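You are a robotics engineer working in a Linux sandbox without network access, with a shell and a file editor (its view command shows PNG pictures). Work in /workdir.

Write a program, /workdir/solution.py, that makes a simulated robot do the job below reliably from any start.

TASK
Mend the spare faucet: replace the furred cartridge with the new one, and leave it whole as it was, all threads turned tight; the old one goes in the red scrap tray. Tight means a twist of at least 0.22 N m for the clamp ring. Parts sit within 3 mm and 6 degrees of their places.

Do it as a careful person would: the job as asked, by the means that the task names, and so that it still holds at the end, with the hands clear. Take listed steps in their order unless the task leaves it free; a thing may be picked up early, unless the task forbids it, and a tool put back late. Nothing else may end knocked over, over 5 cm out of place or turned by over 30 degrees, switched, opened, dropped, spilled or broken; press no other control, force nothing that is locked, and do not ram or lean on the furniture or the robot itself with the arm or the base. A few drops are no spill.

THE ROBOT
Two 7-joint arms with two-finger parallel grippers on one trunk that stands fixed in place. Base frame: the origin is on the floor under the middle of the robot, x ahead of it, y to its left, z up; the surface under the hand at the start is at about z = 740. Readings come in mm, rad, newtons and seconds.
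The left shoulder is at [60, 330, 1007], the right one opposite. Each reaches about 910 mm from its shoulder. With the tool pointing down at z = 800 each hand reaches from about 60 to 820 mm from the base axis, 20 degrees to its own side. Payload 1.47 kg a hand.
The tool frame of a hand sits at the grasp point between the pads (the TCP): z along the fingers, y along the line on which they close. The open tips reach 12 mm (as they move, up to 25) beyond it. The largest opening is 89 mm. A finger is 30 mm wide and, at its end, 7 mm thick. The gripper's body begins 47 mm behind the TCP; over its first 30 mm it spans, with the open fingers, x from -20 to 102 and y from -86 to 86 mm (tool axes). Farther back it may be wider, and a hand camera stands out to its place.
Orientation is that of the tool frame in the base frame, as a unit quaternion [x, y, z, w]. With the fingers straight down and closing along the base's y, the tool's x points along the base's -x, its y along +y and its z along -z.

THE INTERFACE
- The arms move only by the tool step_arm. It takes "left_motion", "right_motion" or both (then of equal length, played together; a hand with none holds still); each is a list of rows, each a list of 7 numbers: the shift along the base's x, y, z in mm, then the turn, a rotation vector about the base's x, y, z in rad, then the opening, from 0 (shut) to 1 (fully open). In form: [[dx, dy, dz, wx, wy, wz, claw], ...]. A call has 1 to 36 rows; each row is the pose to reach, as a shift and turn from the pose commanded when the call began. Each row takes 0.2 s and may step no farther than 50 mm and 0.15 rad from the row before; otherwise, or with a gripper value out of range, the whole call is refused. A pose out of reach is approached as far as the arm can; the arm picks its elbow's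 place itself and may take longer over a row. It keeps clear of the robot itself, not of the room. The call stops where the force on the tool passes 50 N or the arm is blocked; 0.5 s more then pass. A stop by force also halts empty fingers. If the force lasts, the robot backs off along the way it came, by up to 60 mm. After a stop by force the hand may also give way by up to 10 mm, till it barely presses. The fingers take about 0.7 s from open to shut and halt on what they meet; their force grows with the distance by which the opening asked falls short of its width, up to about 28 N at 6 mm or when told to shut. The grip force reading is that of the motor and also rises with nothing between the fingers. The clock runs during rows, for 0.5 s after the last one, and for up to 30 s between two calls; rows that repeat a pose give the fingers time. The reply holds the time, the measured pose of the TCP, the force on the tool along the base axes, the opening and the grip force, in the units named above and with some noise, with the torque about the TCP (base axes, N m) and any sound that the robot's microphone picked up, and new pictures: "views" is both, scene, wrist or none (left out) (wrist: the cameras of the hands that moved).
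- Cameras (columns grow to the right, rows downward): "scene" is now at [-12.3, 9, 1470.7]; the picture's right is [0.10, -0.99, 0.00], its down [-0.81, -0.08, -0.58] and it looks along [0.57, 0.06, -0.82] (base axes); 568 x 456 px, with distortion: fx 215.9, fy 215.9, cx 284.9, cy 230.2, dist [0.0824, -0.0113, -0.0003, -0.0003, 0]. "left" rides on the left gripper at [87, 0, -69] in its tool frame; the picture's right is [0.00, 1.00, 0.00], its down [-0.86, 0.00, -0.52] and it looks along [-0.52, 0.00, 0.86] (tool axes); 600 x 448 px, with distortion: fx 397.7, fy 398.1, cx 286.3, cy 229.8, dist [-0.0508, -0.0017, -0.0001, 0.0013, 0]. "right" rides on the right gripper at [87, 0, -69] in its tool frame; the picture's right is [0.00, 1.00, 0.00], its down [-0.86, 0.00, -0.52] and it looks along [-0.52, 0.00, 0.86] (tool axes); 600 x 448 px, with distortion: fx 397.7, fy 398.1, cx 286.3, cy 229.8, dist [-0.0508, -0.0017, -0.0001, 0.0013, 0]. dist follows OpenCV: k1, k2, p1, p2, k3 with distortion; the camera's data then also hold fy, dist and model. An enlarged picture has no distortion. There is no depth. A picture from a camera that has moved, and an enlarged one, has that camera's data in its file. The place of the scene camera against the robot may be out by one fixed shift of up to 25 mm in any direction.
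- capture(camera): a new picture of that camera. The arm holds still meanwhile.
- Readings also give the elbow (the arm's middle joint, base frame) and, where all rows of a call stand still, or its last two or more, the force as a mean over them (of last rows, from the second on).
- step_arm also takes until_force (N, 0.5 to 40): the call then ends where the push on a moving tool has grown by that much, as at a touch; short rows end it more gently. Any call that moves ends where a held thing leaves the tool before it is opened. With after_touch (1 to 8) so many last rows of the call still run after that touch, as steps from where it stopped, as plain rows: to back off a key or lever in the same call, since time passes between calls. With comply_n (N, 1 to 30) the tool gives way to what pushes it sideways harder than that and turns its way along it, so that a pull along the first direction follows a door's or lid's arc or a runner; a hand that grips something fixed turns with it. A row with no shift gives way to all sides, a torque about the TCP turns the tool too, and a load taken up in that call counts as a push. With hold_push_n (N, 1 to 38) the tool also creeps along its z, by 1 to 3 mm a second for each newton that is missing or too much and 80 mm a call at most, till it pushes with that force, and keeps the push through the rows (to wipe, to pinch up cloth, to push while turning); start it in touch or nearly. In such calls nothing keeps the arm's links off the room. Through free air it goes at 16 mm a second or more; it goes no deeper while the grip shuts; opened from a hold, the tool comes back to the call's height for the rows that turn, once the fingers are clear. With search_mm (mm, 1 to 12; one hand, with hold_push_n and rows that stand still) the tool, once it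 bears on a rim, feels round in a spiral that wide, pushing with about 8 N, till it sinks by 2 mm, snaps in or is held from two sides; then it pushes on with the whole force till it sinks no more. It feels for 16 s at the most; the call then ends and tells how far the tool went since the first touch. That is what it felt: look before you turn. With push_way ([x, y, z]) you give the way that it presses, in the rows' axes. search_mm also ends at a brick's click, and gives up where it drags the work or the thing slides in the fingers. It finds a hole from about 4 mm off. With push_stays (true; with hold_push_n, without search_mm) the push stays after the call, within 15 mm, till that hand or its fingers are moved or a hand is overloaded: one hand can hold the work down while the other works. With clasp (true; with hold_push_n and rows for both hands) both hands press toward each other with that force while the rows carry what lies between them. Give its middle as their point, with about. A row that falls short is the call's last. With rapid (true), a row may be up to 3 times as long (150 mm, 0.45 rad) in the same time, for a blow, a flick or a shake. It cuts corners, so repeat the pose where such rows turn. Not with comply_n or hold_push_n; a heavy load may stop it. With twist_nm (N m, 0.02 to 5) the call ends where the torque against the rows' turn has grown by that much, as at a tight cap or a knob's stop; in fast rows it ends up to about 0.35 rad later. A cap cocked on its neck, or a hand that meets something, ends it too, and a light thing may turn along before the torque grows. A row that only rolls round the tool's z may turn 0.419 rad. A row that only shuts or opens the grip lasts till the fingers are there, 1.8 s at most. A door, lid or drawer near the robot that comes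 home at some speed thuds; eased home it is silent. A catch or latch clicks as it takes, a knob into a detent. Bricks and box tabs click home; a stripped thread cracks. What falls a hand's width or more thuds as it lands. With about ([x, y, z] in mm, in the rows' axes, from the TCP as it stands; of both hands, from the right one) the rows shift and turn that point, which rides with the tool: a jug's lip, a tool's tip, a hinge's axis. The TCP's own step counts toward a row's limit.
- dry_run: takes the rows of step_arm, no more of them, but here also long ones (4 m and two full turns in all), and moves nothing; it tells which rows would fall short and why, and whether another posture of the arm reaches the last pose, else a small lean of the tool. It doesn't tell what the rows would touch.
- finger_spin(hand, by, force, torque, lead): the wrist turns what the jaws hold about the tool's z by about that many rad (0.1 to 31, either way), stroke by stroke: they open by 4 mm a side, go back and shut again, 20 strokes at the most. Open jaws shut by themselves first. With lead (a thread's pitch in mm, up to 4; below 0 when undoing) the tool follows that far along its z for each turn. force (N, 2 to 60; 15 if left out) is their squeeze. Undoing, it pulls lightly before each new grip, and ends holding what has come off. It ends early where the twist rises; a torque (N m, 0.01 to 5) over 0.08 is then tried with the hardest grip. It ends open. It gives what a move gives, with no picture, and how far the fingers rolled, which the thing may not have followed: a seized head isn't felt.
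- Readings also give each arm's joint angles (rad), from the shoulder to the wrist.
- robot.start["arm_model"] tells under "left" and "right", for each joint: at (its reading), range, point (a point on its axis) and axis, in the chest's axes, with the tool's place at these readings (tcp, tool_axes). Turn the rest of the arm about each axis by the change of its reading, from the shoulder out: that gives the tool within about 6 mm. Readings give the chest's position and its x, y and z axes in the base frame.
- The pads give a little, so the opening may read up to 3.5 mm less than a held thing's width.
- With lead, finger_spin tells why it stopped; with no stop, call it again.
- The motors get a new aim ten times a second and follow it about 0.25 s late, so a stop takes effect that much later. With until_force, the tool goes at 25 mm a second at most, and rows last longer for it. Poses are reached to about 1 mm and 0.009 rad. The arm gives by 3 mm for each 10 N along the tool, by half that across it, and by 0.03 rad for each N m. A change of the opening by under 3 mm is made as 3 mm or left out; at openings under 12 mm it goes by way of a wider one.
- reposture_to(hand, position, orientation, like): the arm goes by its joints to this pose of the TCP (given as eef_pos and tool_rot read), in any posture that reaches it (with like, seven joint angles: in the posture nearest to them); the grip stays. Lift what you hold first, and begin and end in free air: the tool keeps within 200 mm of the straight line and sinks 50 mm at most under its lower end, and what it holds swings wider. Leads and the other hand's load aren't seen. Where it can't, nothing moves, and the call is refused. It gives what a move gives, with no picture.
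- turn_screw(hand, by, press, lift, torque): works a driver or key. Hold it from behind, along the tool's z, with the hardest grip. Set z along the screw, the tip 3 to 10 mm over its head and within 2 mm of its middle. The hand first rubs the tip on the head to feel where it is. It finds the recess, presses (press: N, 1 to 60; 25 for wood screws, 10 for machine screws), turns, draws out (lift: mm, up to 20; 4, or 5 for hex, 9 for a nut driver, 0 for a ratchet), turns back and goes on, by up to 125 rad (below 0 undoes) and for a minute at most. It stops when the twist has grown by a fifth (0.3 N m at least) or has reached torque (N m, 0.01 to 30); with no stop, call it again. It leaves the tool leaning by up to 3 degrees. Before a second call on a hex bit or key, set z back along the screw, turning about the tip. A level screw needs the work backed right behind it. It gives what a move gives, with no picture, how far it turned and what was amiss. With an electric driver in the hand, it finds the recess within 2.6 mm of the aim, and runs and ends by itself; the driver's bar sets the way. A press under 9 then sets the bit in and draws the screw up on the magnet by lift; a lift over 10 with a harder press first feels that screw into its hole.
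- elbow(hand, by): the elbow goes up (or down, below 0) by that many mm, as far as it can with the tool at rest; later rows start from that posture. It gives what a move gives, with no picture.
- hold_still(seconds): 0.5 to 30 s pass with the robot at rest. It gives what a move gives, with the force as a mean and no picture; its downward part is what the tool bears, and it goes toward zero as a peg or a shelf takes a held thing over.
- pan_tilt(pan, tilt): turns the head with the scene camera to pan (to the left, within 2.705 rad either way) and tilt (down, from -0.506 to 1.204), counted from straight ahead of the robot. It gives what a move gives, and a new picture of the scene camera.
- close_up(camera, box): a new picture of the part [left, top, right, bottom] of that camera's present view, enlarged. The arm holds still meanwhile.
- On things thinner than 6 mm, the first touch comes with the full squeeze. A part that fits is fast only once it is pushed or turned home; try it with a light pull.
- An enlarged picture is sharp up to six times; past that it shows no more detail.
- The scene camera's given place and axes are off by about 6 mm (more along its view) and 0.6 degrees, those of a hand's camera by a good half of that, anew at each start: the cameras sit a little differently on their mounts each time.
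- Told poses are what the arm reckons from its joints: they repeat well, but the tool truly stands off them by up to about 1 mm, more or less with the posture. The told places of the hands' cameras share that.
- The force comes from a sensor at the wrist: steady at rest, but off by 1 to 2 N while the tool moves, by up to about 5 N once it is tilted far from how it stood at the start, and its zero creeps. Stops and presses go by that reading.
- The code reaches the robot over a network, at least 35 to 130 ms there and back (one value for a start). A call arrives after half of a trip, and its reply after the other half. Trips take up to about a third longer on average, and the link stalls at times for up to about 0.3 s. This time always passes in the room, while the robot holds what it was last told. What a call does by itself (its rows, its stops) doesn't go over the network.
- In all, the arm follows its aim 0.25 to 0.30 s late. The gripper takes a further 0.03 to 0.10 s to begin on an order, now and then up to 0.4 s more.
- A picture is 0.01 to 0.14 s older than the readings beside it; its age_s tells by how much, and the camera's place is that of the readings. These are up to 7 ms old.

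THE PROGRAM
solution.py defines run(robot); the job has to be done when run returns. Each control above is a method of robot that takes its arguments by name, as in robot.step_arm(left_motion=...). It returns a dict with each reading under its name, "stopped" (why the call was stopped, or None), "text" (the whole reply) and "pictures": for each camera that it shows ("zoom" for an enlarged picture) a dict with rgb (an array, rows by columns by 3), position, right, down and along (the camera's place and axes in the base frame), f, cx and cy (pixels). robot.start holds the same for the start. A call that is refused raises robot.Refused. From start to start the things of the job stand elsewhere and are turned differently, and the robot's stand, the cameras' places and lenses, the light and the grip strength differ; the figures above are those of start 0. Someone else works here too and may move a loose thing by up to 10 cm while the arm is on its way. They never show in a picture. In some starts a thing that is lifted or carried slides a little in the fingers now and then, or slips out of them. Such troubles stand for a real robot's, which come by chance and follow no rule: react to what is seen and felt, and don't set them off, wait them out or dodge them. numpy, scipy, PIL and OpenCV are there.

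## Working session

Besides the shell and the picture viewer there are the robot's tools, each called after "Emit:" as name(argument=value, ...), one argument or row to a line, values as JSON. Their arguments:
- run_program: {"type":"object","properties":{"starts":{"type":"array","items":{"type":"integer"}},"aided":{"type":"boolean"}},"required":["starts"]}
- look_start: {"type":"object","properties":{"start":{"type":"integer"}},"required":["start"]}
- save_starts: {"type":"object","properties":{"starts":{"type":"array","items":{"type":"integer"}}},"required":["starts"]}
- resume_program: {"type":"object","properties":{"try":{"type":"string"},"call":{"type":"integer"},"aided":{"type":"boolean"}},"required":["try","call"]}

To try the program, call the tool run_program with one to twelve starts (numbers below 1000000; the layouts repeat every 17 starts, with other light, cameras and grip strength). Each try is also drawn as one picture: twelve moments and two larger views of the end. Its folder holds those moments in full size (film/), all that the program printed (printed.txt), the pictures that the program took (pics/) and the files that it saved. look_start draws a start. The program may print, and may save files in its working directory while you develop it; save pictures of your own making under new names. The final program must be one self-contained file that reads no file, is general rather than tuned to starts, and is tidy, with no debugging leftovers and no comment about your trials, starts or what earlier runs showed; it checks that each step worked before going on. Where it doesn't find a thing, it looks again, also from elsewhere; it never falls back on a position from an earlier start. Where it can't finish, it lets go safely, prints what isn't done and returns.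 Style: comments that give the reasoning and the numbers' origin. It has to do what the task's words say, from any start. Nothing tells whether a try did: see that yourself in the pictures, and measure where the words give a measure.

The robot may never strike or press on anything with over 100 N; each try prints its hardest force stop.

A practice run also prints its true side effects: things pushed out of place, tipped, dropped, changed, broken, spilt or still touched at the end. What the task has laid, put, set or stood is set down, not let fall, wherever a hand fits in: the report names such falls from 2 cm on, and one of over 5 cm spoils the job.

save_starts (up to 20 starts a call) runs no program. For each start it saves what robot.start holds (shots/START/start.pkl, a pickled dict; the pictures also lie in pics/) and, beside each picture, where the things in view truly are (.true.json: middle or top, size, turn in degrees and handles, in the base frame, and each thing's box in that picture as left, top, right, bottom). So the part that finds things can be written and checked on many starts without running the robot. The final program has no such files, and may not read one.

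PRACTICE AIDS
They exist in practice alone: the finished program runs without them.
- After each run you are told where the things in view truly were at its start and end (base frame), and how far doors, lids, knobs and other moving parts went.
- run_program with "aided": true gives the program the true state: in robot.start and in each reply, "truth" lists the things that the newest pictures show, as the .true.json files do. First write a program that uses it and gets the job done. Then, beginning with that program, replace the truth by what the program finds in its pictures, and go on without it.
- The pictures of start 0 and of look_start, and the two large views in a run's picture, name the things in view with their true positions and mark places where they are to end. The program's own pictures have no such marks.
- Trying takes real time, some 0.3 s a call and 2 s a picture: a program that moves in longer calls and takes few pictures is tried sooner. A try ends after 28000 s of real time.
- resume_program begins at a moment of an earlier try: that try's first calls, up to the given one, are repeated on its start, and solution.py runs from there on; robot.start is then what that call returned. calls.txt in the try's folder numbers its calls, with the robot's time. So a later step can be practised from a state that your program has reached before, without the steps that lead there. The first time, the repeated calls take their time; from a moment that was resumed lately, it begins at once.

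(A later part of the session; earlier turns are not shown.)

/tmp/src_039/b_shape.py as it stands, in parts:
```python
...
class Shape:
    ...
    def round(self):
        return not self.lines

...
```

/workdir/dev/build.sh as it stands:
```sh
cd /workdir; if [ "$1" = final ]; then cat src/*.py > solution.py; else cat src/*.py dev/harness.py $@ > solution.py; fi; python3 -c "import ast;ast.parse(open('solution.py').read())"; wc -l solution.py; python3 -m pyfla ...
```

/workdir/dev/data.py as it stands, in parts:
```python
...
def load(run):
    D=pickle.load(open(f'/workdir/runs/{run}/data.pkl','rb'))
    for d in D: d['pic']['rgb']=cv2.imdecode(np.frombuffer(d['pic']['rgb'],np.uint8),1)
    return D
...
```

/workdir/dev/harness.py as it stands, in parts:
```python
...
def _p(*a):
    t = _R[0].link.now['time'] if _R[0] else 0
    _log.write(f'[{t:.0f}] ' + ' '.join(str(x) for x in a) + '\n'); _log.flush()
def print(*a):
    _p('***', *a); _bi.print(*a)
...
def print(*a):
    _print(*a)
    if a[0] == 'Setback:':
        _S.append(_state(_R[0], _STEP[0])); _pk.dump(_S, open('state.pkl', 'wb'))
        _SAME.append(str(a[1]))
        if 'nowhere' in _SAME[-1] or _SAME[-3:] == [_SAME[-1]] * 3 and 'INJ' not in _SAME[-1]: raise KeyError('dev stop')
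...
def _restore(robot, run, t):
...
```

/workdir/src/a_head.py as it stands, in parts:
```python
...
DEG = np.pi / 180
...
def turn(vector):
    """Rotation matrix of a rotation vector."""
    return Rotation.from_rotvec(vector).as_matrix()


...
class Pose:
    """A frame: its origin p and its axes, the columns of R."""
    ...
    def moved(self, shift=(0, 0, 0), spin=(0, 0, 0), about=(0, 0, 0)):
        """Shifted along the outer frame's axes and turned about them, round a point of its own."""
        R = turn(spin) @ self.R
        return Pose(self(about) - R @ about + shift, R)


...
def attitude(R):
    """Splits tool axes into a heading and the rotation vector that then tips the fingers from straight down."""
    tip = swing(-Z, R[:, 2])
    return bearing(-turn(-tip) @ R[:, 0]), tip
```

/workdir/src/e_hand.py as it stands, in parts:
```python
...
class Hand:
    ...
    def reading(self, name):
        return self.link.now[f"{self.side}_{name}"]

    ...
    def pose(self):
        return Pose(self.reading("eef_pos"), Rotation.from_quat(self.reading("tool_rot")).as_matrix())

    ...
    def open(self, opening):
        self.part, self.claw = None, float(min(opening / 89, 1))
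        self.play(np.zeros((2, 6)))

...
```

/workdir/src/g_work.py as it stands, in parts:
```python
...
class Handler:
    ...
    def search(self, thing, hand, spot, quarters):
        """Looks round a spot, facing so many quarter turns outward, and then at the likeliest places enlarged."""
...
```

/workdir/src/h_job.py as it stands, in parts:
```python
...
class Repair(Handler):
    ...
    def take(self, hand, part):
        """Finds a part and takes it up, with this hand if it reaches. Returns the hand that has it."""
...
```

Emit:
run_program(
  starts=[130,131,132,133,134,135,136,137,138,139,140,141],
  aided=true,
)

```text
start 130: the program ran to its end; ended at 692 s after 365 calls; force stops 0; side effects: none; picture: runs/040_start130/film.png
truly, at the start (base frame, mm): spare faucet middle [631.0, -7.0, 790.0], turned -89.0 degrees; new cartridge middle [595.0, -218.0, 783.0], turned -103.0 degrees; dome cover middle [631.0, 28.0, 844.0], turned -89.0 degrees; faucet lever middle [631.0, -5.0, 878.0], turned -89.0 degrees; scrap tray top [619.0, 360.0, 744.0], turned -81.0 degrees; white parts tray middle [595.0, -259.0, 747.0], turned -103.0 degrees
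truly, at the end (base frame, mm): spare faucet middle [631.0, -7.0, 790.0], turned -89.0 degrees; new cartridge middle [631.0, 28.0, 845.0], turned -103.0 degrees; dome cover middle [631.0, 28.0, 844.0], turned -90.0 degrees; faucet lever middle [631.0, -5.0, 878.0], turned -90.0 degrees; furred cartridge middle [619.0, 360.0, 783.0], turned -88.0 degrees; scrap tray top [619.0, 360.0, 744.0], turned -81.0 degrees

start 131: the program ran to its end; ended at 611 s after 334 calls; force stops 0; side effects: none; picture: runs/040_start131/film.png
truly, at the start (base frame, mm): spare faucet middle [616.0, -164.0, 790.0], turned -91.0 degrees; new cartridge middle [609.0, -381.0, 783.0], turned -127.0 degrees; dome cover middle [617.0, -129.0, 844.0], turned -91.0 degrees; faucet lever middle [616.0, -162.0, 878.0], turned -91.0 degrees; scrap tray top [571.0, 192.0, 744.0], turned -89.0 degrees; red scrap tray middle [571.0, 192.0, 755.0], turned -89.0 degrees
truly, at the end (base frame, mm): spare faucet middle [616.0, -164.0, 790.0], turned -91.0 degrees; dome cover middle [617.0, -129.0, 844.0], turned -92.0 degrees; faucet lever middle [616.0, -162.0, 878.0], turned -91.0 degrees; furred cartridge middle [571.0, 192.0, 783.0], turned -92.0 degrees; scrap tray top [571.0, 192.0, 744.0], turned -89.0 degrees; white parts tray middle [593.0, -419.0, 747.0], turned -127.0 degrees

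start 132: the program ran to its end; ended at 870 s after 428 calls; force stops 0; side effects: none; picture: runs/040_start132/film.png
truly, at the start (base frame, mm): spare faucet middle [677.0, -117.0, 790.0], turned -89.0 degrees; new cartridge middle [567.0, -293.0, 783.0], turned -87.0 degrees; dome cover middle [677.0, -82.0, 844.0], turned -89.0 degrees; faucet lever middle [677.0, -115.0, 878.0], turned -89.0 degrees; scrap tray top [682.0, 264.0, 744.0], turned -90.0 degrees
truly, at the end (base frame, mm): spare faucet middle [677.0, -117.0, 790.0], turned -89.0 degrees; new cartridge middle [677.0, -82.0, 845.0], turned -86.0 degrees; dome cover middle [677.0, -82.0, 844.0], turned -85.0 degrees; faucet lever middle [677.0, -115.0, 878.0], turned -89.0 degrees; furred cartridge middle [683.0, 263.0, 783.0], turned -88.0 degrees; scrap tray top [682.0, 264.0, 744.0], turned -90.0 degrees; white parts tray middle [579.0, -333.0, 747.0], turned -87.0 degrees
Setback: the clamp ring slipped out of the fingers
Setback: the lever slipped out of the fingers

start 133: the program ran to its end; ended at 623 s after 340 calls; force stops 0; side effects: none; picture: runs/040_start133/film.png
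truly, at the start (base frame, mm): spare faucet middle [605.0, -43.0, 790.0], turned -89.0 degrees; new cartridge middle [617.0, -303.0, 783.0], turned -81.0 degrees; dome cover middle [605.0, -8.0, 844.0], turned -89.0 degrees; faucet lever middle [605.0, -41.0, 878.0], turned -89.0 degrees; scrap tray top [572.0, 290.0, 744.0], turned -88.0 degrees; white parts tray middle [633.0, -341.0, 747.0], turned -81.0 degrees
truly, at the end (base frame, mm): spare faucet middle [605.0, -43.0, 790.0], turned -89.0 degrees; new cartridge middle [605.0, -8.0, 845.0], turned -80.0 degrees; dome cover middle [605.0, -8.0, 844.0], turned -90.0 degrees; faucet lever middle [605.0, -41.0, 878.0], turned -90.0 degrees; furred cartridge middle [572.0, 289.0, 783.0], turned -90.0 degrees; scrap tray top [572.0, 290.0, 744.0], turned -88.0 degrees

start 134: the program ran to its end; ended at 857 s after 472 calls; force stops 0; side effects: none; picture: runs/040_start134/film.png
truly, at the start (base frame, mm): spare faucet middle [506.0, -87.0, 790.0], turned -89.0 degrees; new cartridge middle [514.0, -325.0, 783.0], turned -72.0 degrees; dome cover middle [505.0, -52.0, 844.0], turned -89.0 degrees; faucet lever middle [506.0, -85.0, 878.0], turned -89.0 degrees; scrap tray top [453.0, 263.0, 744.0], turned -82.0 degrees; red scrap tray middle [453.0, 263.0, 755.0], turned -82.0 degrees; white parts tray middle [536.0, -360.0, 747.0], turned -72.0 degrees
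truly, at the end (base frame, mm): spare faucet middle [506.0, -87.0, 790.0], turned -89.0 degrees; dome cover middle [505.0, -52.0, 844.0], turned -89.0 degrees; faucet lever middle [506.0, -85.0, 878.0], turned -89.0 degrees; furred cartridge middle [454.0, 266.0, 783.0], turned -89.0 degrees; scrap tray top [453.0, 263.0, 744.0], turned -82.0 degrees; white parts tray middle [536.0, -360.0, 747.0], turned -72.0 degrees; red scrap tray middle [453.0, 263.0, 755.0], turned -82.0 degrees
Setback: no good hold was found on the lever

start 135: the program ran to its end; ended at 937 s after 471 calls; force stops 0; side effects: none; picture: runs/040_start135/film.png
truly, at the start (base frame, mm): spare faucet middle [453.0, -99.0, 790.0], turned -104.0 degrees; new cartridge middle [395.0, -355.0, 783.0], turned -84.0 degrees; dome cover middle [461.0, -65.0, 844.0], turned -104.0 degrees; faucet lever middle [453.0, -97.0, 878.0], turned -104.0 degrees; scrap tray top [489.0, 258.0, 744.0], turned -106.0 degrees; red scrap tray middle [489.0, 258.0, 755.0], turned -106.0 degrees; white parts tray middle [409.0, -394.0, 747.0], turned -84.0 degrees; faucet leaflet middle [764.0, -18.0, 873.0], turned -105.0 degrees
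truly, at the end (base frame, mm): spare faucet middle [451.0, -99.0, 790.0], turned -98.0 degrees; dome cover middle [456.0, -64.0, 844.0], turned -104.0 degrees; faucet lever middle [451.0, -97.0, 878.0], turned -99.0 degrees; furred cartridge middle [487.0, 258.0, 761.0], turned -180.0 degrees; scrap tray top [489.0, 258.0, 744.0], turned -106.0 degrees; white parts tray middle [409.0, -394.0, 747.0], turned -84.0 degrees; red scrap tray middle [489.0, 258.0, 755.0], turned -106.0 degrees
Setback: the clamp ring slipped out of the fingers
Setback: the furred cartridge slipped out of the fingers
Setback: the furred cartridge slipped out of the fingers

start 136: the program ran to its end; ended at 665 s after 369 calls; force stops 0; side effects: none; picture: runs/040_start136/film.png
truly, at the start (base frame, mm): spare faucet middle [504.0, -70.0, 790.0], turned -104.0 degrees; new cartridge middle [416.0, -245.0, 783.0], turned -85.0 degrees; dome cover middle [513.0, -36.0, 844.0], turned -104.0 degrees; faucet lever middle [504.0, -68.0, 878.0], turned -104.0 degrees; scrap tray top [521.0, 313.0, 744.0], turned -81.0 degrees; white parts tray middle [430.0, -284.0, 747.0], turned -85.0 degrees; red scrap tray middle [521.0, 313.0, 755.0], turned -81.0 degrees
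truly, at the end (base frame, mm): spare faucet middle [504.0, -69.0, 790.0], turned -104.0 degrees; dome cover middle [513.0, -36.0, 844.0], turned -106.0 degrees; faucet lever middle [505.0, -68.0, 878.0], turned -103.0 degrees; furred cartridge middle [521.0, 315.0, 783.0], turned -116.0 degrees; scrap tray top [521.0, 313.0, 744.0], turned -81.0 degrees; white parts tray middle [430.0, -284.0, 747.0], turned -85.0 degrees; red scrap tray middle [521.0, 313.0, 755.0], turned -81.0 degrees
Setback: the furred cartridge slipped out of the fingers

start 137: the program ran to its end; ended at 621 s after 340 calls; force stops 0; side effects: none; picture: runs/040_start137/film.png
truly, at the start (base frame, mm): spare faucet middle [538.0, -4.0, 790.0], turned -65.0 degrees; new cartridge middle [538.0, -235.0, 783.0], turned -128.0 degrees; dome cover middle [523.0, 27.0, 844.0], turned -65.0 degrees; faucet lever middle [537.0, -3.0, 878.0], turned -65.0 degrees; scrap tray top [524.0, 364.0, 744.0], turned -83.0 degrees
truly, at the end (base frame, mm): spare faucet middle [538.0, -4.0, 790.0], turned -65.0 degrees; new cartridge middle [523.0, 27.0, 845.0], turned -128.0 degrees; dome cover middle [523.0, 27.0, 844.0], turned -73.0 degrees; faucet lever middle [536.0, -3.0, 878.0], turned -67.0 degrees; furred cartridge middle [525.0, 364.0, 783.0], turned -65.0 degrees; scrap tray top [524.0, 364.0, 744.0], turned -83.0 degrees; red scrap tray middle [524.0, 364.0, 755.0], turned -83.0 degrees; white parts tray middle [521.0, -273.0, 747.0], turned -128.0 degrees

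start 138: the program ran to its end; ended at 612 s after 331 calls; force stops 0; side effects: none; picture: runs/040_start138/film.png
truly, at the start (base frame, mm): spare faucet middle [630.0, -94.0, 790.0], turned -91.0 degrees; new cartridge middle [593.0, -342.0, 783.0], turned -105.0 degrees; dome cover middle [631.0, -59.0, 844.0], turned -91.0 degrees; faucet lever middle [630.0, -92.0, 878.0], turned -91.0 degrees; scrap tray top [681.0, 249.0, 744.0], turned -90.0 degrees
truly, at the end (base frame, mm): spare faucet middle [630.0, -94.0, 790.0], turned -91.0 degrees; new cartridge middle [631.0, -59.0, 845.0], turned -104.0 degrees; dome cover middle [631.0, -59.0, 844.0], turned -91.0 degrees; faucet lever middle [629.0, -92.0, 878.0], turned -92.0 degrees; furred cartridge middle [682.0, 247.0, 783.0], turned -91.0 degrees; scrap tray top [681.0, 249.0, 744.0], turned -90.0 degrees; white parts tray middle [592.0, -383.0, 747.0], turned -105.0 degrees

start 139: the program ran to its end; ended at 831 s after 421 calls; force stops 0; side effects: none; picture: runs/040_start139/film.png
truly, at the start (base frame, mm): spare faucet middle [584.0, -50.0, 790.0], turned -81.0 degrees; new cartridge middle [574.0, -242.0, 783.0], turned -76.0 degrees; dome cover middle [578.0, -15.0, 844.0], turned -81.0 degrees; faucet lever middle [583.0, -48.0, 878.0], turned -81.0 degrees; scrap tray top [573.0, 315.0, 744.0], turned -83.0 degrees; white parts tray middle [593.0, -279.0, 747.0], turned -76.0 degrees; red scrap tray middle [573.0, 315.0, 755.0], turned -83.0 degrees
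truly, at the end (base frame, mm): spare faucet middle [584.0, -50.0, 790.0], turned -81.0 degrees; new cartridge middle [578.0, -15.0, 845.0], turned -79.0 degrees; dome cover middle [578.0, -15.0, 844.0], turned -82.0 degrees; faucet lever middle [583.0, -48.0, 878.0], turned -83.0 degrees; furred cartridge middle [573.0, 316.0, 762.0], turned 1.0 degrees; scrap tray top [573.0, 315.0, 744.0], turned -83.0 degrees; red scrap tray middle [573.0, 315.0, 755.0], turned -83.0 degrees
Setback: the furred cartridge slipped out of the fingers
Setback: the new cartridge slipped out of the fingers

start 140: the program ran to its end; ended at 598 s after 334 calls; force stops 0; side effects: none; picture: runs/040_start140/film.png
truly, at the start (base frame, mm): spare faucet middle [609.0, -63.0, 790.0], turned -83.0 degrees; new cartridge middle [542.0, -270.0, 783.0], turned -98.0 degrees; dome cover middle [604.0, -28.0, 844.0], turned -83.0 degrees; faucet lever middle [608.0, -61.0, 878.0], turned -83.0 degrees; scrap tray top [583.0, 308.0, 744.0], turned -89.0 degrees; white parts tray middle [546.0, -311.0, 747.0], turned -98.0 degrees
truly, at the end (base frame, mm): spare faucet middle [609.0, -62.0, 790.0], turned -83.0 degrees; new cartridge middle [605.0, -27.0, 845.0], turned -98.0 degrees; dome cover middle [604.0, -28.0, 844.0], turned -82.0 degrees; faucet lever middle [609.0, -60.0, 878.0], turned -82.0 degrees; furred cartridge middle [584.0, 307.0, 783.0], turned -81.0 degrees; scrap tray top [583.0, 308.0, 744.0], turned -89.0 degrees; white parts tray middle [546.0, -311.0, 747.0], turned -98.0 degrees

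start 141: the program ran to its end; ended at 713 s after 384 calls; force stops 0; side effects: none; picture: runs/040_start141/film.png
truly, at the start (base frame, mm): spare faucet middle [552.0, -102.0, 790.0], turned -93.0 degrees; new cartridge middle [493.0, -356.0, 783.0], turned -78.0 degrees; dome cover middle [554.0, -67.0, 844.0], turned -93.0 degrees; faucet lever middle [553.0, -100.0, 878.0], turned -93.0 degrees; scrap tray top [506.0, 246.0, 744.0], turned -89.0 degrees; white parts tray middle [511.0, -394.0, 747.0], turned -78.0 degrees
truly, at the end (base frame, mm): spare faucet middle [552.0, -102.0, 790.0], turned -93.0 degrees; new cartridge middle [554.0, -67.0, 845.0], turned -79.0 degrees; dome cover middle [554.0, -67.0, 844.0], turned -46.0 degrees; faucet lever middle [552.0, -100.0, 878.0], turned -94.0 degrees; furred cartridge middle [506.0, 244.0, 783.0], turned -96.0 degrees; scrap tray top [506.0, 246.0, 744.0], turned -89.0 degrees; white parts tray middle [511.0, -394.0, 747.0], turned -78.0 degrees; red scrap tray middle [506.0, 246.0, 755.0], turned -89.0 degrees
Setback: the fingers shut to 0 mm instead of 54
```

```bash
cd /workdir; grep -n "lever" runs/040_start134/log.txt | cut -c1-220; echo; sed -n 28,140p runs/040_start135/log.txt | cut -c1-200
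```

```text
13:[113] confirm lever True [505.  -51.7 864.5] err [-0.4  0.3  0.5] tilt 0.0/0 yaw 0.1 q [0.3 0.1 0.2] 0.73/420 cpu 1.3
14:[119] grip right lever at [505.4 -51.  891. ] hd -89 lean 0 w 37.7 spare 22 cpu 0.1
16:[121] lift lever [505.1 -51.  911.3] cpu 0.0
17:[127] measure lever  True tcp-in-part [-0.4  1.2 26.6] lean 0.5 err [-0.9  0.4  0.4] tilt 0.4/0 yaw -0.1 0.63/262 cpu 1.8
75:[546] confirm lever True [ 720.8 -336.7  740.7] err [-0.2  0.3  0.7] tilt 0.0/0 yaw -0.0 q [-0.2  0.8  0.2] 0.74/452 cpu 1.2
76:[563] grip right lever at [ 720.6 -336.3  766.9] hd -270 lean 0 w 37.7 spare 22 cpu 0.1
77:[565] lift lever [ 721.2 -336.2  787.1] cpu 0.0
78:[566] measure lever  True tcp-in-part [-0.4 -0.1 26.4] lean 0.5 err [-0.2  0.8  0.3] tilt 0.3/0 yaw -0.3 0.71/347 cpu 1.4
80:[586] confirm lever True [ 720.  -337.1  740.7] err [ 0.5 -0.1  0.7] tilt 0.0/0 yaw -0.1 q [-0.2  0.8  0.2] 0.76/450 cpu 1.3
81:[604] grip right lever at [ 720.2 -337.2  766.8] hd -269 lean 0 w 37.7 spare 22 cpu 0.1
82:[606] lift lever [ 720.  -337.3  786.8] cpu 0.0
83:[607] measure lever  True tcp-in-part [-0.2 -0.1 25.9] lean 0.3 err [0.5 0.7 0.3] tilt 0.3/0 yaw -1.0 0.71/346 cpu 1.4
85:[626] confirm lever True [ 720.6 -337.2  740.7] err [0.2 0.8 0.7] tilt 0.0/0 yaw 0.1 q [-0.2  0.8  0.2] 0.77/440 cpu 1.2
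86:[644] grip right lever at [ 720.6 -337.3  767. ] hd -269 lean 0 w 37.7 spare 22 cpu 0.1
87:[646] lift lever [ 720.4 -337.9  787. ] cpu 0.0
88:[647] measure lever  True tcp-in-part [ 0.7  0.3 26.9] lean 0.3 err [ 0.4  1.  -0.4] tilt 0.6/0 yaw -0.2 0.71/350 cpu 1.3
90:[666] confirm lever True [ 720.  -337.6  740.7] err [0.2 0.4 0.7] tilt 0.0/0 yaw 0.4 q [-0.2  0.8  0.2] 0.76/446 cpu 1.1
91:[684] grip right lever at [ 719.6 -337.1  767.6] hd -270 lean 0 w 37.7 spare 22 cpu 0.1
92:[685] lift lever [ 719.3 -336.9  786.9] cpu 0.0
93:[686] measure lever  True tcp-in-part [ 0.  -0.1 27.1] lean 0.5 err [-0.1  1.3 -0.5] tilt 0.6/0 yaw -0.7 0.71/347 cpu 1.3
95:[706] confirm lever True [ 720.1 -336.9  740.7] err [0.2 1.1 0.7] tilt 0.0/0 yaw 0.2 q [-0.2  0.8  0.2] 0.77/444 cpu 1.2
96:[722] grip right lever at [ 720.  -336.2  767.5] hd -270 lean 0 w 37.7 spare 22 cpu 0.1
97:[724] lift lever [ 720.2 -336.4  787.8] cpu 0.0
98:[725] measure lever  True tcp-in-part [-0.4  0.1 27.1] lean 0.4 err [ 0.4  0.8 -0.4] tilt 0.4/0 yaw -0.6 0.69/343 cpu 1.3
100:[733] *** Setback: no good hold was found on the lever
101:[756] confirm lever True [ 719.5 -337.5  740.7] err [-0.1  0.5  0.7] tilt 0.0/0 yaw 0.5 q [ 0.2  0.8 -0.3] 0.73/432 cpu 1.2
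102:[775] grip right lever at [ 719.8 -337.4  767. ] hd -270 lean 0 w 37.7 spare 22 cpu 0.1
103:[777] lift lever [ 719.9 -337.1  787.3] cpu 0.0
104:[782] measure lever  True tcp-in-part [-0.4  0.  26.4] lean 0.5 err [-0.2  0.3 -0.1] tilt 0.6/0 yaw -0.3 0.73/349 cpu 1.5
106:[799] confirm lever True [ 680.2 -456.5  740.7] err [-0.3  0.5  0.7] tilt 0.0/0 yaw -0.0 q [-0.1  0.7 -0.3] 0.77/457 cpu 1.2
107:[808] grip right lever at [ 680.6 -456.   767.2] hd -89 lean 0 w 37.7 spare 22 cpu 0.1
108:[810] lift lever [ 680.  -456.4  787.1] cpu 0.0
110:[820] measure lever  True tcp-in-part [-0.9  0.9 26.4] lean 0.9 err [0.2 1.2 0.2] tilt 0.5/0 yaw 0.0 0.66/263 cpu 1.3
111:[828] insert lever off seat [-0.5 -0.3  1.7] cpu 1.8
113:[840] press lever [504.8 -51.3 975.8] cpu 0.0
114:[843] confirm lever True [504.9 -51.7 864.4] err [-1.3  0.3  0.4] tilt 0.0/0 yaw -1.3 q [ 0.6  0.1 -0.1] 0.74/443 cpu 1.0
115:[843] inspect lever off [ 0.2 -0.5 -0.3] tilt 0.0 yaw -1.3 cpu 1.0

[204] grip right clamp ring at [460.4 -61.9 857.2] hd -90 lean 0 w 46.0 spare 22 cpu 0.2
[255] unscrew [460.6 -62.6 869. ] cpu 0.1
[256] lift clamp ring [460.6 -61.9 889.5] cpu 0.0
[258]    STOP stopped in row 5 (right hand): the held thing left the tool; the commanded pose is now the measured one
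[258] SLIP clamp ring from [460.6 -61.9 889.5] to [460.4 -61.8 930.1] planned [ 0.   0.  40.2] call began 0.0 s after lift, lasted 1.8 stopped in row 5 (right hand): the held thing left the tool; the 
[258] *** Setback: the clamp ring slipped out of the fingers
[282] confirm faucet True [460.5 -63.4 740.4] err [-0.7  1.5  0.3] tilt 0.0/0 yaw -0.5 q [-0.3  0.1  0.9] 0.52/896 cpu 0.5
[284] search clamp ring at [460.4 -61.8] 1 True err [-0.5  3.   2.3] tilt 0.0/0 0.68/165 cpu 5.6
[291] confirm clamp ring True [460.5 -62.4 835.9] err [-0.5  2.6  1.9] tilt 0.0/0 q [-0.2  0.2  0.9] 0.62/159 cpu 0.1
[299] grip right clamp ring at [460.  -63.  860.8] hd -60 lean 0 w 46.0 spare 22 cpu 0.2
[359] unscrew [460.4 -63.1 873.1] cpu 0.1
[361] lift clamp ring [460.1 -62.9 893.5] cpu 0.0
[372] measure clamp ring  True tcp-in-part [-3.   5.7 30.6] lean 0.4 err [0.  2.3 0.8] tilt 0.7/0 0.67/240 cpu 0.3
[380] set_down right at [ 580.  -326.1  801.5] cpu 0.4
[387] confirm faucet True [455.9 -62.8 740.4] err [-1.6  1.8  0.3] tilt 0.0/0 yaw -2.7 q [-0.3  0.1  0.9] 0.63/890 0.63/897 cpu 0.8
[389] confirm furred cartridge True [455.9 -63.3 806.2] err [-0.1  1.7  0.2] tilt 0.0/0 q [-0.3  0.1  0.9] 0.68/244 cpu 0.2
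[395] grip right furred cartridge at [456.4 -63.5 868.7] hd -90 lean 0 w 24.3 spare 22 cpu 0.3
[397] lift furred cartridge [456.2 -63.2 889.5] cpu 0.0
[406] measure furred cartridge  True tcp-in-part [ 1.1 -0.1 62.1] lean 0.6 err [-0.3  1.5  0.3] tilt 0.4/0 0.65/210 cpu 0.4
[413] set_down right at [ 379.9 -251.   832.8] cpu 0.5
[425] confirm scrap tray True [487.1 258.6 740.4] err [-1.9  0.6  0.4] yaw -0.2 q [ 0.6  0.  -0.4] 0.81/326 cpu 0.2
[431] confirm furred cartridge True [ 379.4 -252.2  740.4] err [-0.6 -1.3  0.4] tilt 0.0/0 q [ 1.1  0.8 -0. ] 0.74/302 cpu 0.2
[432] confirm furred cartridge True [ 378.9 -252.1  740.4] err [-1.1 -1.1  0.4] tilt 0.0/0 q [ 1.1  0.8 -0. ] 0.76/298 cpu 0.2
[438] grip left furred cartridge at [ 379.7 -252.   803.1] hd 90 lean 0 w 24.3 spare 22 cpu 0.2
[440] SLIP furred cartridge from [ 379.7 -252.   803.1] to [ 379.6 -252.2  823.5] planned [ 0.  0. 20.] call began 41.4 s after lift, lasted 2.1 stopped in row 6 (left hand): the held thing left the t
[440] *** Setback: the furred cartridge slipped out of the fingers
[467] confirm scrap tray True [486.9 258.6 740.4] err [-2.1  0.6  0.4] yaw -0.2 q [ 0.2  0.  -0.1] 0.81/325 cpu 0.2
[478] confirm faucet True [456.1 -63.  740.4] err [0.2 1.3 0.3] tilt 0.0/0 yaw -0.1 q [0.3 0.1 0.3] 0.86/724 cpu 0.3
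[489] search furred cartridge at [ 378.9 -252.3] 1 True err [-0.6 -1.2  0.4] tilt 0.0/0 0.73/294 cpu 4.2
[495] confirm furred cartridge True [ 378.6 -252.2  740.4] err [-0.4 -1.1  0.4] tilt 0.0/0 q [0.8 0.8 0.5] 0.77/298 cpu 0.2
[496] confirm furred cartridge True [ 378.5 -252.3  740.4] err [-0.4 -1.3  0.4] tilt 0.0/0 q [0.8 0.8 0.5] 0.75/297 cpu 0.2
[502] grip left furred cartridge at [ 378.  -252.3  803.4] hd 90 lean 0 w 24.3 spare 22 cpu 0.2
[504] lift furred cartridge [ 378.6 -251.9  823.5] cpu 0.0
[507]     step_arm ['heard: thud']
[507]    STOP stopped in row 10 (left hand): the held thing left the tool; the commanded pose is now the measured one
[507] SLIP furred cartridge from [ 378.6 -251.9  823.5] to [ 378.  -252.   923.6] planned [ 0.   0.  99.9] call began 0.0 s after lift, lasted 2.9 stopped in row 10 (left hand): the held thing left th
[507] *** Setback: the furred cartridge slipped out of the fingers
[530] confirm scrap tray True [487.4 254.3 740.4] err [-1.6 -3.7  0.4] yaw -0.2 q [ 0.3  0.  -0.1] 0.77/326 cpu 0.2
[538] confirm faucet True [456.  -62.9 740.4] err [0.1 1.4 0.3] tilt 0.0/0 yaw -0.0 q [0.3 0.1 0.3] 0.83/724 cpu 0.3
[548] search furred cartridge at [ 378.6 -252. ] 1 False  cpu 4.1
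[559] search furred cartridge at [ 378.6 -252. ] -1 False  cpu 4.5
[579] search furred cartridge at [1009.1  -88.6] 1 False  cpu 3.1
[586] search furred cartridge at [1009.1  -88.6] 2 False  cpu 3.9
[599] search furred cartridge at [ 447.9 -258.4] 1 False  0.22/226!c0.64 cpu 4.1
[607] search furred cartridge at [ 447.9 -258.4] 2 True err [ 0.7 -1.2 -0.2] tilt 90.0/90 0.55/302 cpu 4.3
[616] confirm furred cartridge True [ 407.7 -253.8  757.9] err [-1.3 -1.9 -0.2] tilt 90.0/90 q [0.8 1.  0.4] 0.49/236 cpu 0.1
[617] confirm furred cartridge True [ 407.8 -253.2  757.9] err [-1.2 -1.3 -0.2] tilt 90.0/90 q [0.8 1.  0.4] 0.47/227 cpu 0.1
[630] grip left furred cartridge at [ 417.7 -253.4  774.1] hd -2 lean 18 w 34.4 spare 11.0 cpu 0.1
[632] lift furred cartridge [ 417.9 -253.1  793.7] cpu 0.0
[648] measure furred cartridge  True tcp-in-part [-21.2  -0.3   6. ] lean 110.5 err [ 0.5 -2.7 -1.2] tilt 92.8/96 0.58/108 cpu 0.2
[659] set_down left at [487.  287.  811.4] cpu 0.3
[669] confirm scrap tray True [487.9 255.9 740.4] err [-1.1 -2.1  0.4] yaw -0.1 q [-0.   0.   0.2] 0.95/326 cpu 0.2
[670] confirm furred cartridge True [486.7 295.9 761.3] err [-0.2 -1.1  0.3] tilt 90.0/90 q [-0.   0.1  0.2] 0.68/311 0.68/304 cpu 0.3
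[678] confirm new cartridge True [ 395.6 -354.   743.8] err [ 0.6  1.  -0.2] tilt 0.0/0 q [ 0.4 -0.4 -0.5] 0.70/292 cpu 0.2
[684] grip right new cartridge at [ 395.5 -354.3  806.8] hd -90 lean 0 w 24.9 spare 22 cpu 0.3
[686] lift new cartridge [ 395.6 -354.2  827.3] cpu 0.0
[693] confirm faucet True [456.1 -62.9 740.4] err [0.2 1.5 0.3] tilt 0.0/0 yaw -0.1 q [ 0.7  0.  -0.1] 0.88/629 cpu 0.3
[695] measure new cartridge  True tcp-in-part [-0.1 -0.4 62.9] lean 0.5 err [-0.4  1.7 -0.2] tilt 0.4/0 0.63/217 cpu 0.3
[704] insert new cartridge off seat [-0.3 -0.2 -0.1] cpu 0.6
[708] confirm new cartridge True [456.  -62.2 806.5] err [0.  1.8 0.5] tilt 0.0/0 q [ 0.7  0.  -0.1] 0.71/246 cpu 0.2
[708] inspect new cartridge off [-0.6 -0.2  0.1] tilt 0.0 yaw -0.0 cpu 0.2
[714] confirm clamp ring True [ 580.4 -320.   740.4] err [0.4 2.  0.4] tilt 0.0/0 q [ 0.3  0.4 -0.3] 0.69/242 cpu 0.2
[723] grip right clamp ring at [ 580.4 -319.6  765.9] hd -90 lean 0 w 46.4 spare 22 cpu 0.2
[725] lift clamp ring [ 579.9 -319.3  785.6] cpu 0.0
[734] confirm faucet True [455.9 -62.8 740.4] err [-0.   1.5  0.3] tilt 0.0/0 yaw -0.1 q [ 0.6 -0.  -0. ] 0.68/886 cpu 0.4
[735] measure clamp ring  True tcp-in-part [ 0.7 -0.9 26.4] lean 0.6 err [-0.   1.2  0.3] tilt 0.5/0 0.66/228 cpu 0.3
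[746] insert clamp ring off seat [0.3 0.4 3.8] cpu 0.7
[812] tighten wrist -0.609 cpu 0.1
[817] confirm clamp ring True [456.3 -61.6 831.5] err [0.3 2.4 1.5] tilt 0.0/0 q [0.4 0.1 0.2] 0.62/151 cpu 0.2
[817] inspect clamp ring off [-1.2  0.2  1.2] tilt 0.0 yaw -0.0 cpu 0.2
[822] confirm dome cover True [400.4  90.5 740.4] err [-0.6  1.5  0.9] tilt 0.0/0 q [0.6 0.4 0.3] 0.71/245 cpu 0.2
[830] grip right dome cover at [400.2  90.2 764.9] hd -90 lean 0 w 52.8 spare 22 cpu 0.2
[832] lift dome cover [400.4  89.5 784.6] cpu 0.0
[840] confirm faucet True [456.  -62.6 740.4] err [0.  1.7 0.3] tilt 0.0/0 yaw -0.1 q [ 0.4 -0.   0.2] 0.61/786 cpu 0.3
[841] measure dome cover  True tcp-in-part [ 0.1 -0.1 24.3] lean 0.1 err [-0.1  2.   0.9] tilt 0.2/0 0.63/238 cpu 0.3
[853] insert dome cover off seat [-0.1 -0.1  1.6] cpu 0.7
[861]     step_arm ['heard: snap']
[866] press dome cover [457.7 -63.5 944.2] cpu 0.0
[870] confirm dome cover True [456.2 -62.5 828.7] err [0.2 1.5 0.2] tilt 0.0/0 q [0.4 0.1 0.2] 0.78/173 cpu 0.1
[870] inspect dome cover off [-0.2  0.2  0.3] tilt 0.0 yaw 0.0 cpu 0.1
[875] confirm lever True [560.5 103.6 740.4] err [-0.3  1.6  0.4] tilt 0.0/0 yaw -0.6 q [0.5 0.7 0.2] 0.77/420 cpu 1.1
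[885] grip right lever at [561.2 103.5 768. ] hd -90 lean 0 w 37.6 spare 22 cpu 0.1
[887] lift lever [561.2 103.4 788.2] cpu 0.0
[895] confirm faucet True [456.  -62.4 740.4] err [0.1 1.9 0.3] tilt 0.0/0 yaw -0.1 q [ 0.3 -0.   0.2] 0.66/770 cpu 0.4
[897] measure lever  True tcp-in-part [ 0.4 -0.1 27.3] lean 0.3 err [0.3 1.9 0.1] tilt 0.4/0 yaw 1.1 0.69/242 cpu 1.3
[906] insert lever off seat [-0.5 -0.1  1.2] cpu 1.8
[913]     step_arm ['heard: snap']
[918] press lever [456.3 -61.8 976.5] cpu 0.0
[921] confirm lever True [455.8 -62.4 864.1] err [-0.5  2.   0.1] tilt 0.0/0 yaw -0.1 q [ 0.3 -0.   0.2] 0.81/416 cpu 0.9
[921] inspect lever off [-0.  -0.2 -0.3] tilt 0.0 yaw -1.1 cpu 0.9
[931] confirm scrap tray True [487.3 253.9 740.4] err [-1.7 -4.1  0.4] yaw -0.2 q [-0.   0.   0.2] 0.77/326 cpu 0.2
[932] confirm furred cartridge True [486.7 296.  761.4] err [-0.2 -1.   0.4] tilt 90.0/90 q [-0.   0.1  0.2] 0.71/308 cpu 0.1
[937] END cpu 103.73956664
```

```bash
cd /workdir; sed -n 1,28p runs/040_start135/log.txt | cut -c1-200; ls runs/040_start135; awk '{print}' runs/040_start135/calls.txt | sed -n 95,215p | cut -c1-230
```

```text
[24] search faucet at [470. -64.] 1 True err [-3.8  8.7  6.3] tilt 0.0/0 yaw -0.6 0.59/1117 cpu 6.3
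[32] confirm faucet True [458.4 -56.3 740. ] err [-2.9  8.7  0. ] tilt 0.0/0 yaw 0.3 q [0.3 0.1 0.3] 0.61/998 cpu 0.9
[43] touch_table 740.35 at [320.1  60.1 764.5] F [0.3, 0.1, 0.5] cpu 0.0
[60] calibrate_right [1.7 2.3 8.8] 0.74/441 0.71/444 0.73/305 0.80/378 cpu 1.3
[67] confirm faucet True [460.7 -63.3 740.4] err [-0.5  1.6  0.3] tilt 0.0/0 yaw 0.5 q [0.3 0.1 0.3] 0.69/902 0.66/857 cpu 1.4
[78] calibrate_left [ 2.5  0.9 -7.7] 0.67/453 cpu 0.3
[92] search scrap tray at [499.2 258.9] 1 True err [-2.2  1.6 -4.5] yaw -0.1 0.90/326 cpu 2.2
[97] confirm scrap tray True [487.2 258.8 740.4] err [-1.8  0.8  0.4] yaw -0.0 q [ 0.6  0.  -0.4] 0.84/326 cpu 0.2
[105] confirm faucet True [460.6 -63.2 740.4] err [-0.6  1.8  0.3] tilt 0.0/0 yaw 0.5 q [0.3 0.1 0.3] 0.69/852 cpu 0.8
[109] search new cartridge at [ 414.8 -366.8] 1 True err [ 0.3  0.9 -0. ] tilt 0.0/0 0.67/296 cpu 6.3
[116] confirm new cartridge True [ 395.4 -354.1  743.9] err [ 0.4  0.9 -0.1] tilt 0.0/0 q [ 0.1 -0.3 -0.1] 0.72/295 cpu 0.2
[120] confirm faucet True [460.8 -63.6 740.4] err [-0.3  1.3  0.3] tilt 0.0/0 yaw 0.6 q [0.3 0.1 0.3] 0.69/846 cpu 0.8
[122] confirm lever True [460.6 -63.2 864.3] err [-0.   1.7  0.3] tilt 0.0/0 yaw 0.5 q [ 0.3 -0.   0.2] 0.80/428 cpu 1.5
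[130] grip right lever at [460.5 -63.4 890.1] hd -103 lean 0 w 37.6 spare 22 cpu 0.1
[132]     step_arm ['heard: pop']
[132] lift lever [460.4 -63.7 909.9] cpu 0.0
[142] measure lever  True tcp-in-part [ 0.4  0.1 25.5] lean 0.3 err [-0.6  1.2  0.2] tilt 0.4/0 yaw -0.6 0.66/232 cpu 1.8
[151] set_down right at [559.8 102.7 796.4] cpu 1.9
[159] confirm faucet True [460.8 -63.4 740.4] err [-0.4  1.5  0.4] tilt 0.0/0 yaw 0.4 q [0.3 0.1 0.3] 0.62/756 cpu 0.6
[162] confirm dome cover True [460.9 -63.1 828.7] err [-0.1  1.9  0.2] tilt 0.0/0 q [0.3 0.1 0.3] 0.75/177 cpu 0.2
[170] grip right dome cover at [460.6 -62.7 854.1] hd -90 lean 0 w 52.8 spare 22 cpu 0.2
[172]     step_arm ['heard: pop']
[172] lift dome cover [461.7 -63.  873.7] cpu 0.0
[183] measure dome cover  True tcp-in-part [-0.4 -0.3 25.4] lean 0.2 err [-0.6  1.7  0.8] tilt 0.2/0 0.62/234 cpu 0.4
[190] set_down right at [399.7  90.7 796.1] cpu 0.5
[196] confirm faucet True [460.9 -63.4 740.4] err [-0.2  1.5  0.4] tilt 0.0/0 yaw 0.5 q [0.3 0.1 0.3] 0.64/798 cpu 0.5
[198] confirm clamp ring True [460.7 -62.3 831.6] err [-0.3  2.7  1.6] tilt 0.0/0 q [0.3 0.1 0.3] 0.64/155 cpu 0.2
[204] grip right clamp ring at [460.4 -61.9 857.2] hd -90 lean 0 w 46.0 spare 22 cpu 0.2
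calls.txt
data.pkl
film
film.png
log.txt
pics
printed.txt
solution.py
state.pkl
95 196.4 s step_arm
96 196.5 s close_up
97 197.8 s step_arm
98 197.9 s close_up
99 199.2 s step_arm
100 200.1 s step_arm
101 201.3 s step_arm
102 202.4 s step_arm
103 204.1 s step_arm
104 205.3 s step_arm
105 207.8 s step_arm
106 208.7 s step_arm
107 210.2 s step_arm
108 214.4 s step_arm
109 215.8 s step_arm
110 217.1 s step_arm
111 220.3 s step_arm
112 221.2 s step_arm
113 222.9 s step_arm
114 226.9 s step_arm
115 228.6 s step_arm
116 229.8 s step_arm
117 233.1 s step_arm
118 234.0 s step_arm
119 235.6 s step_arm
120 239.7 s step_arm
121 241.2 s step_arm
122 242.4 s step_arm
123 245.7 s step_arm
124 246.6 s step_arm
125 248.0 s step_arm
126 252.1 s step_arm
127 254.6 s step_arm
128 256.4 s step_arm
129 258.2 s step_arm
130 260.8 s hold_still
131 262.1 s step_arm
132 265.3 s step_arm
133 269.2 s step_arm
134 270.4 s pan_tilt
135 276.1 s step_arm
136 277.7 s step_arm
137 281.6 s step_arm
138 281.7 s close_up
139 283.8 s step_arm
140 283.9 s close_up
141 288.3 s close_up
142 290.8 s step_arm
143 290.9 s close_up
144 292.6 s step_arm
145 293.8 s step_arm
146 296.9 s step_arm
147 298.6 s step_arm
148 299.8 s step_arm
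149 302.5 s step_arm
150 303.4 s step_arm
151 305.1 s step_arm
152 312.1 s step_arm
153 313.5 s step_arm
154 314.9 s step_arm
155 318.0 s step_arm
156 318.9 s step_arm
157 320.3 s step_arm
158 327.0 s step_arm
159 328.4 s step_arm
160 329.6 s step_arm
161 332.9 s step_arm
162 333.8 s step_arm
163 335.2 s step_arm
164 341.4 s step_arm
165 342.8 s step_arm
166 344.1 s step_arm
167 347.3 s step_arm
168 348.2 s step_arm
169 349.9 s step_arm
170 356.5 s step_arm
171 358.9 s step_arm
172 360.8 s step_arm
173 362.3 s step_arm
174 365.6 s step_arm
175 372.0 s step_arm
176 372.2 s close_up
177 373.3 s step_arm
178 374.2 s step_arm
179 377.4 s step_arm
180 378.6 s step_arm
181 380.1 s step_arm
182 381.0 s step_arm
183 381.8 s step_arm
184 383.1 s step_arm
185 385.0 s step_arm
186 387.2 s step_arm
187 387.3 s close_up
188 387.8 s close_up
189 389.1 s step_arm
190 389.2 s close_up
191 390.9 s step_arm
192 392.3 s step_arm
193 393.2 s step_arm
194 394.9 s step_arm
195 396.7 s step_arm
196 398.3 s step_arm
197 400.9 s step_arm
198 405.6 s step_arm
199 405.7 s close_up
200 407.0 s step_arm
201 410.1 s step_arm
202 411.3 s step_arm
203 412.8 s step_arm
204 414.5 s step_arm
205 417.3 s step_arm
206 419.6 s reposture_to
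207 422.7 s step_arm
208 424.8 s step_arm
209 424.9 s close_up
210 426.3 s step_arm
211 429.7 s step_arm
212 431.1 s step_arm
213 431.2 s close_up
214 432.4 s step_arm
215 432.6 s close_up
```

```bash
cd /workdir; cat dev/t37.py; ls dev
```

```text
exec(open('/workdir/dev/vt.py').read())
import sys,re
ims=[]
for run in sys.argv[1:]:
    s=pickle.load(open(f'/workdir/runs/{run}/state.pkl','rb'))[0]
    im=s['first'].copy(); im[~s['table']]//=3; im[s['table']&~s['free']]=im[s['table']&~s['free']]//2+np.uint8([60,0,0])
    for l in open(f'/workdir/runs/{run}/log.txt'):
        m=re.search(r'set_down \w+ at \[\s*(\S+)\s+(\S+)',l)
        if m:
            p=np.array([float(m[1]),float(m[2]),0]); i,k=cells_of(p); cv2.circle(im,(int(k),int(i)),12,(0,255,0),1); print(run,p,room(s['table'])[i,k].round())
    ims.append(im[::-1,::-1])
cv2.imwrite('/workdir/dev/m.png',np.vstack([np.hstack(ims[i:i+2]) for i in range(0,len(ims),2)])[...,::-1])
bias.py
build.sh
c1.py
corr.pkl
data.py
e1.py
e10.py
e11.py
e12.py
e13.py
e2.py
e3.py
e4.py
e5.py
e6.py
e7.py
e8.py
e9.py
ed.py
h1.py
h2.py
harness.py
inj.py
last.sh
lib0.py
m.png
m2.png
mkstate.py
mont.py
o.txt
odd.sh
ov.py
ov0.png
ov12.png
ov6.png
p4
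solution_027.txt
t1.py
t10.py
t11.py
t12.py
t13.py
t14.py
t15.py
t16.py
t17.py
t18.py
t19.py
t2.py
t20.py
t21.py
t22.py
t23.py
t24.py
t25.py
t26.py
t27.py
t28.py
t29.py
t3.py
t30.py
t31.py
t32.py
t33.py
t34.py
t35.py
t36.py
t37.py
t38.py
t39.py
t4.py
t5.py
t6.py
t7.py
t8.py
t9.py
top.py
top_all.png
vt.py
x1.py
x2.py
x3.py
x4.py
x5.py
```

```bash
cd /workdir; python3 - <<'E'
import glob,re,numpy as np,pickle
s=pickle.load(open(glob.glob('shots/*/start.pkl')[0],'rb'))
m=s['arm_model']['right']; print({k:np.round(v,2).tolist() for k,v in m.items()})
for f in sorted(glob.glob('runs/03[89]_*/log.txt')+glob.glob('runs/04*/log.txt')):
    P=[];U=[];q=None;tg=None
    for l in open(f):
        t=int(l[1:l.index(']')]) if l[0]=='[' else 0
        m=re.search(r'confirm faucet True \[(.*?)\].*q \[(.*?)\]',l)
        if m: P.append(list(map(float,m[1].split()))); q=m[2]
        if 'grip right clamp' in l or 'insert clamp' in l: tg=t
        if '] unscrew' in l or '] tighten' in l: U.append((t-tg,q))
    P=np.array(P)[1:]; print(f[5:18],P[0].round(),np.abs(P-P[0]).max(0)[:2].round(1),U)
E
cat dev/x5.py
```

```text
def experiment(robot):
    j, s = _restore(robot, '031_start2', 872)
    j.bench.look(); h = j.left; c = np.array([558, 211, 755.])
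    for a in range(0, 300, 30):
        j.hover(h, Pose((558, 211, 838), facing(a * DEG)))
        def confirm(): j.look(h, j.lever, c, LEVER.radius + 12)
        confirm()Traceback (most recent call last):
  File "<stdin>", line 3, in <module>
    return _wrapfunc(a, 'round', decimals=decimals, out=out)
    return _wrapit(obj, method, *args, **kwds)
    result = getattr(arr, method)(*args, **kwds)
numpy._core._exceptions._UFuncOutputCastingError: Cannot cast ufunc 'multiply' output from dtype('float64') to dtype('bool') with casting rule 'same_kind'
```

```bash
cd /workdir; python3 - <<'E'
import glob,re,numpy as np,pickle
s=pickle.load(open(glob.glob('shots/*/start.pkl')[0],'rb'))
m=s['arm_model']['right']; print(m)
for f in sorted(glob.glob('runs/03[89]_*/log.txt')+glob.glob('runs/04*/log.txt')):
    P=[];U=[];q=None;tg=None
    for l in open(f):
        t=int(l[1:l.index(']')]) if l[0]=='[' else 0
        m=re.search(r'confirm faucet True \[(.*?)\].*q \[(.*?)\]',l)
        if m: P.append(list(map(float,m[1].split()))); q=m[2]
        if 'grip right clamp' in l or 'insert clamp' in l: tg=t
        if '] unscrew' in l or '] tighten' in l: U.append((t-tg,q))
    P=np.array(P)[1:]; print(f[5:18],P[0].round(),np.abs(P-P[0]).max(0)[:2].round(1),U)
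E
```

```text
{'at': [1.38038, -0.58294, -0.78645, 2.08113, -0.4016, 1.50168, -2.42897], 'range': [[-3.05433, 3.05433], [-2.02458, 2.05949], [-3.05433, 3.05433], [-0.05236, 3.15905], [-3.05433, 3.05433], [-1.65806, 3.10669], [-3.05433, 3.05433]], 'point': [[60.0, -330.0, 0.0], [60.0, -330.0, 0.0], [29.5, -488.4, 244.6], [71.8, -465.0, 265.0], [353.8, -261.2, 312.7], [353.8, -261.2, 312.7], [411.4, -211.5, 215.8]], 'axis': [[0.0, 0.0, 1.0], [-0.9819, 0.1892, 0.0], [-0.1041, -0.5405, 0.8349], [-0.5818, 0.7139, 0.3896], [0.7547, 0.6525, -0.0686], [-0.654, 0.7565, -0.0004], [0.0007, 0.0, -1.0]], 'slides': [False, False, False, False, False, False, False], 'tcp': [411.5, -211.5, 66.0], 'tool_axes': [[-1.0, -0.0003, -0.0007], [-0.0003, 1.0, 0.0], [0.0007, 0.0, -1.0]]}
038_start100/ [505. -52. 741.] [0.3 0.3] [(49, '0.3 0.2 0.3'), (63, '0.2 0.2 0.3')]
038_start101/ [462. -65. 739.] [0.5 0.7] [(49, '0.5 0.1 0.1'), (63, '0.5 0.  0. ')]
038_start102/ [513. -36. 740.] [0.7 0.5] [(50, '0.3 0.3 0.3'), (63, '0.4 0.2 0.2')]
038_start103/ [523.  29. 742.] [0.3 0.3] [(51, '0.5 0.4 0.1'), (62, '0.4 0.3 0.2')]
038_start104/ [630. -58. 740.] [1.1 0.7] [(51, ' 0.6  0.6 -0.2'), (58, ' 0.6  0.5 -0.3')]
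038_start105/ [578. -17. 739.] [0.7 1.6] [(49, ' 0.7  0.5 -0.1')]
038_start106/ [603. -27. 740.] [0.5 0.4] [(51, ' 0.6  0.5 -0.1'), (63, ' 0.6  0.5 -0.2')]
038_start107/ [554. -68. 739.] [0.3 0.4] [(49, ' 0.7  0.3 -0.3'), (58, ' 0.6  0.3 -0.2')]
038_start108/ [640. -77. 740.] [0.5 0.4] [(51, ' 0.6  0.6 -0.3'), (62, ' 0.6  0.6 -0.4')]
038_start109/ [482.  -4. 741.] [0.8 0.8] [(51, '0.3 0.2 0.3'), (67, '0.3 0.2 0.3')]
038_start110/ [528.  36. 738.] [0.4 0.9] [(50, '0.4 0.5 0.3')]
038_start111/ [662. -62. 739.] [1.3 0.3] [(49, '0.3 0.7 0.2'), (59, '0.3 0.6 0. ')]
039_start112/ [ 536. -144.  740.] [0.4 0.6] [(51, '0.2 0.2 0.2'), (61, '0.2 0.1 0.1')]
039_start113/ [631.  29. 741.] [0.4 0.4] [(51, '0.5 0.8 0.1'), (63, '0.4 0.7 0.1')]
039_start114/ [ 618. -129.  740.] [0.3 0.2] [(51, '0.2 0.4 0.1'), (66, '0.2 0.4 0.1')]
039_start115/ [677. -82. 741.] [0.6 0.8] [(49, '0.3 0.8 0.2'), (65, ' 0.4  0.7 -0. ')]
039_start116/ [605.  -8. 740.] [0.5 0.7] [(50, ' 0.6  0.6 -0.1'), (59, ' 0.7  0.5 -0.3')]
039_start117/ [505. -52. 741.] [0.9 0.4] [(53, ' 0.7  0.2 -0.1'), (61, ' 0.6  0.1 -0.2')]
039_start121/ [631. -60. 740.] [0.3 0.6] [(51, ' 0.5  0.6 -0.1'), (69, ' 0.4  0.5 -0. ')]
039_start122/ [578. -16. 740.] [0.4 0.4] [(50, '0.3 0.5 0.3'), (65, '0.2 0.4 0.3')]
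039_start123/ [605. -29. 741.] [0.8 0.5] [(49, '0.3 0.6 0.3'), (61, '0.2 0.5 0.4')]
039_start125/ [639. -77. 740.] [0.6 0.6] [(51, '0.2 0.6 0.3'), (59, '0.3 0.5 0.1')]
039_start127/ [527.  37. 741.] [0.5 0.4] [(49, ' 0.8  0.4 -0.1'), (62, ' 0.6  0.4 -0. ')]
039_start128/ [662. -62. 740.] [0.4 0.6] [(50, '0.3 0.7 0.2'), (58, '0.3 0.7 0.2')]
040_start130/ [632.  29. 740.] [0.9 0.9] [(52, '0.4 0.8 0.3'), (61, '0.5 0.7 0. ')]
040_start131/ [ 616. -130.  740.] [0.5 0.4] [(51, ' 0.7  0.5 -0.4'), (62, ' 0.7  0.4 -0.5')]
040_start132/ [676. -82. 740.] [0.3 0.6] [(52, ' 0.5  0.8 -0.3'), (65, ' 0.4  0.7 -0.1')]
040_start133/ [606.  -8. 740.] [0.3 0.4] [(51, '0.3 0.6 0.3'), (61, '0.4 0.5 0.1')]
040_start134/ [505. -52. 741.] [0.3 0.3] [(48, '0.3 0.2 0.3'), (64, '0.2 0.2 0.3')]
040_start135/ [461. -63. 740.] [4.8 0.9] [(51, '0.3 0.1 0.3'), (60, '-0.3  0.1  0.9'), (66, ' 0.6 -0.  -0. ')]
040_start136/ [513. -34. 741.] [0.3 0.8] [(51, '0.4 0.2 0.1'), (59, '0.5 0.2 0.1')]
040_start137/ [523.  27. 740.] [0.4 0.5] [(50, ' 0.7  0.4 -0. '), (65, ' 0.6  0.3 -0. ')]
040_start138/ [630. -60. 740.] [0.3 0.6] [(52, '0.3 0.6 0.2'), (58, '0.3 0.5 0.2')]
040_start139/ [578. -16. 740.] [0.4 0.3] [(50, '0.3 0.5 0.3'), (64, '0.2 0.4 0.3')]
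040_start140/ [606. -28. 740.] [0.5 0.4] [(49, '0.3 0.6 0.3'), (59, '0.3 0.5 0.2')]
040_start141/ [554. -68. 740.] [0.4 0.4] [(50, '0.2 0.3 0.3'), (63, '0.2 0.3 0.2')]
```

```bash
cd /workdir; cat > dev/x6.py <<'E'


def experiment(robot):
    j, s = _restore(robot, '040_start135', 258)
    h = j.right; h.claw = 1.0
    j.faucet.pose = Pose((460.5, -63.4, 740.4), turn(-104.5 * DEG * Z)); j.ring.pose = j.faucet.pose.moved(94 * Z)
    play = Hand.play
    def pl(self, steps, **o):
        t = self.link.now['time']; r = play(self, steps, **o)
        _p('  play', len(steps), o, r, f"{self.link.now['time'] - t:.1f}s", self.pose.p, 'tip', np.round(attitude(self.pose.R)[1] / DEG, 1), 'w', self.opening, 'F', self.reading('ft_force'), 'T', self.reading('torque'), 'q', self.reading('joint angles'))
        if self.link.now['time'] - t > 5.5: _p(self.link.now['text'][:500])
        return r
    Hand.play = pl
    j.take(h, j.ring)
E
bash dev/build.sh dev/x6.py
```

```text
1671 solution.py
```

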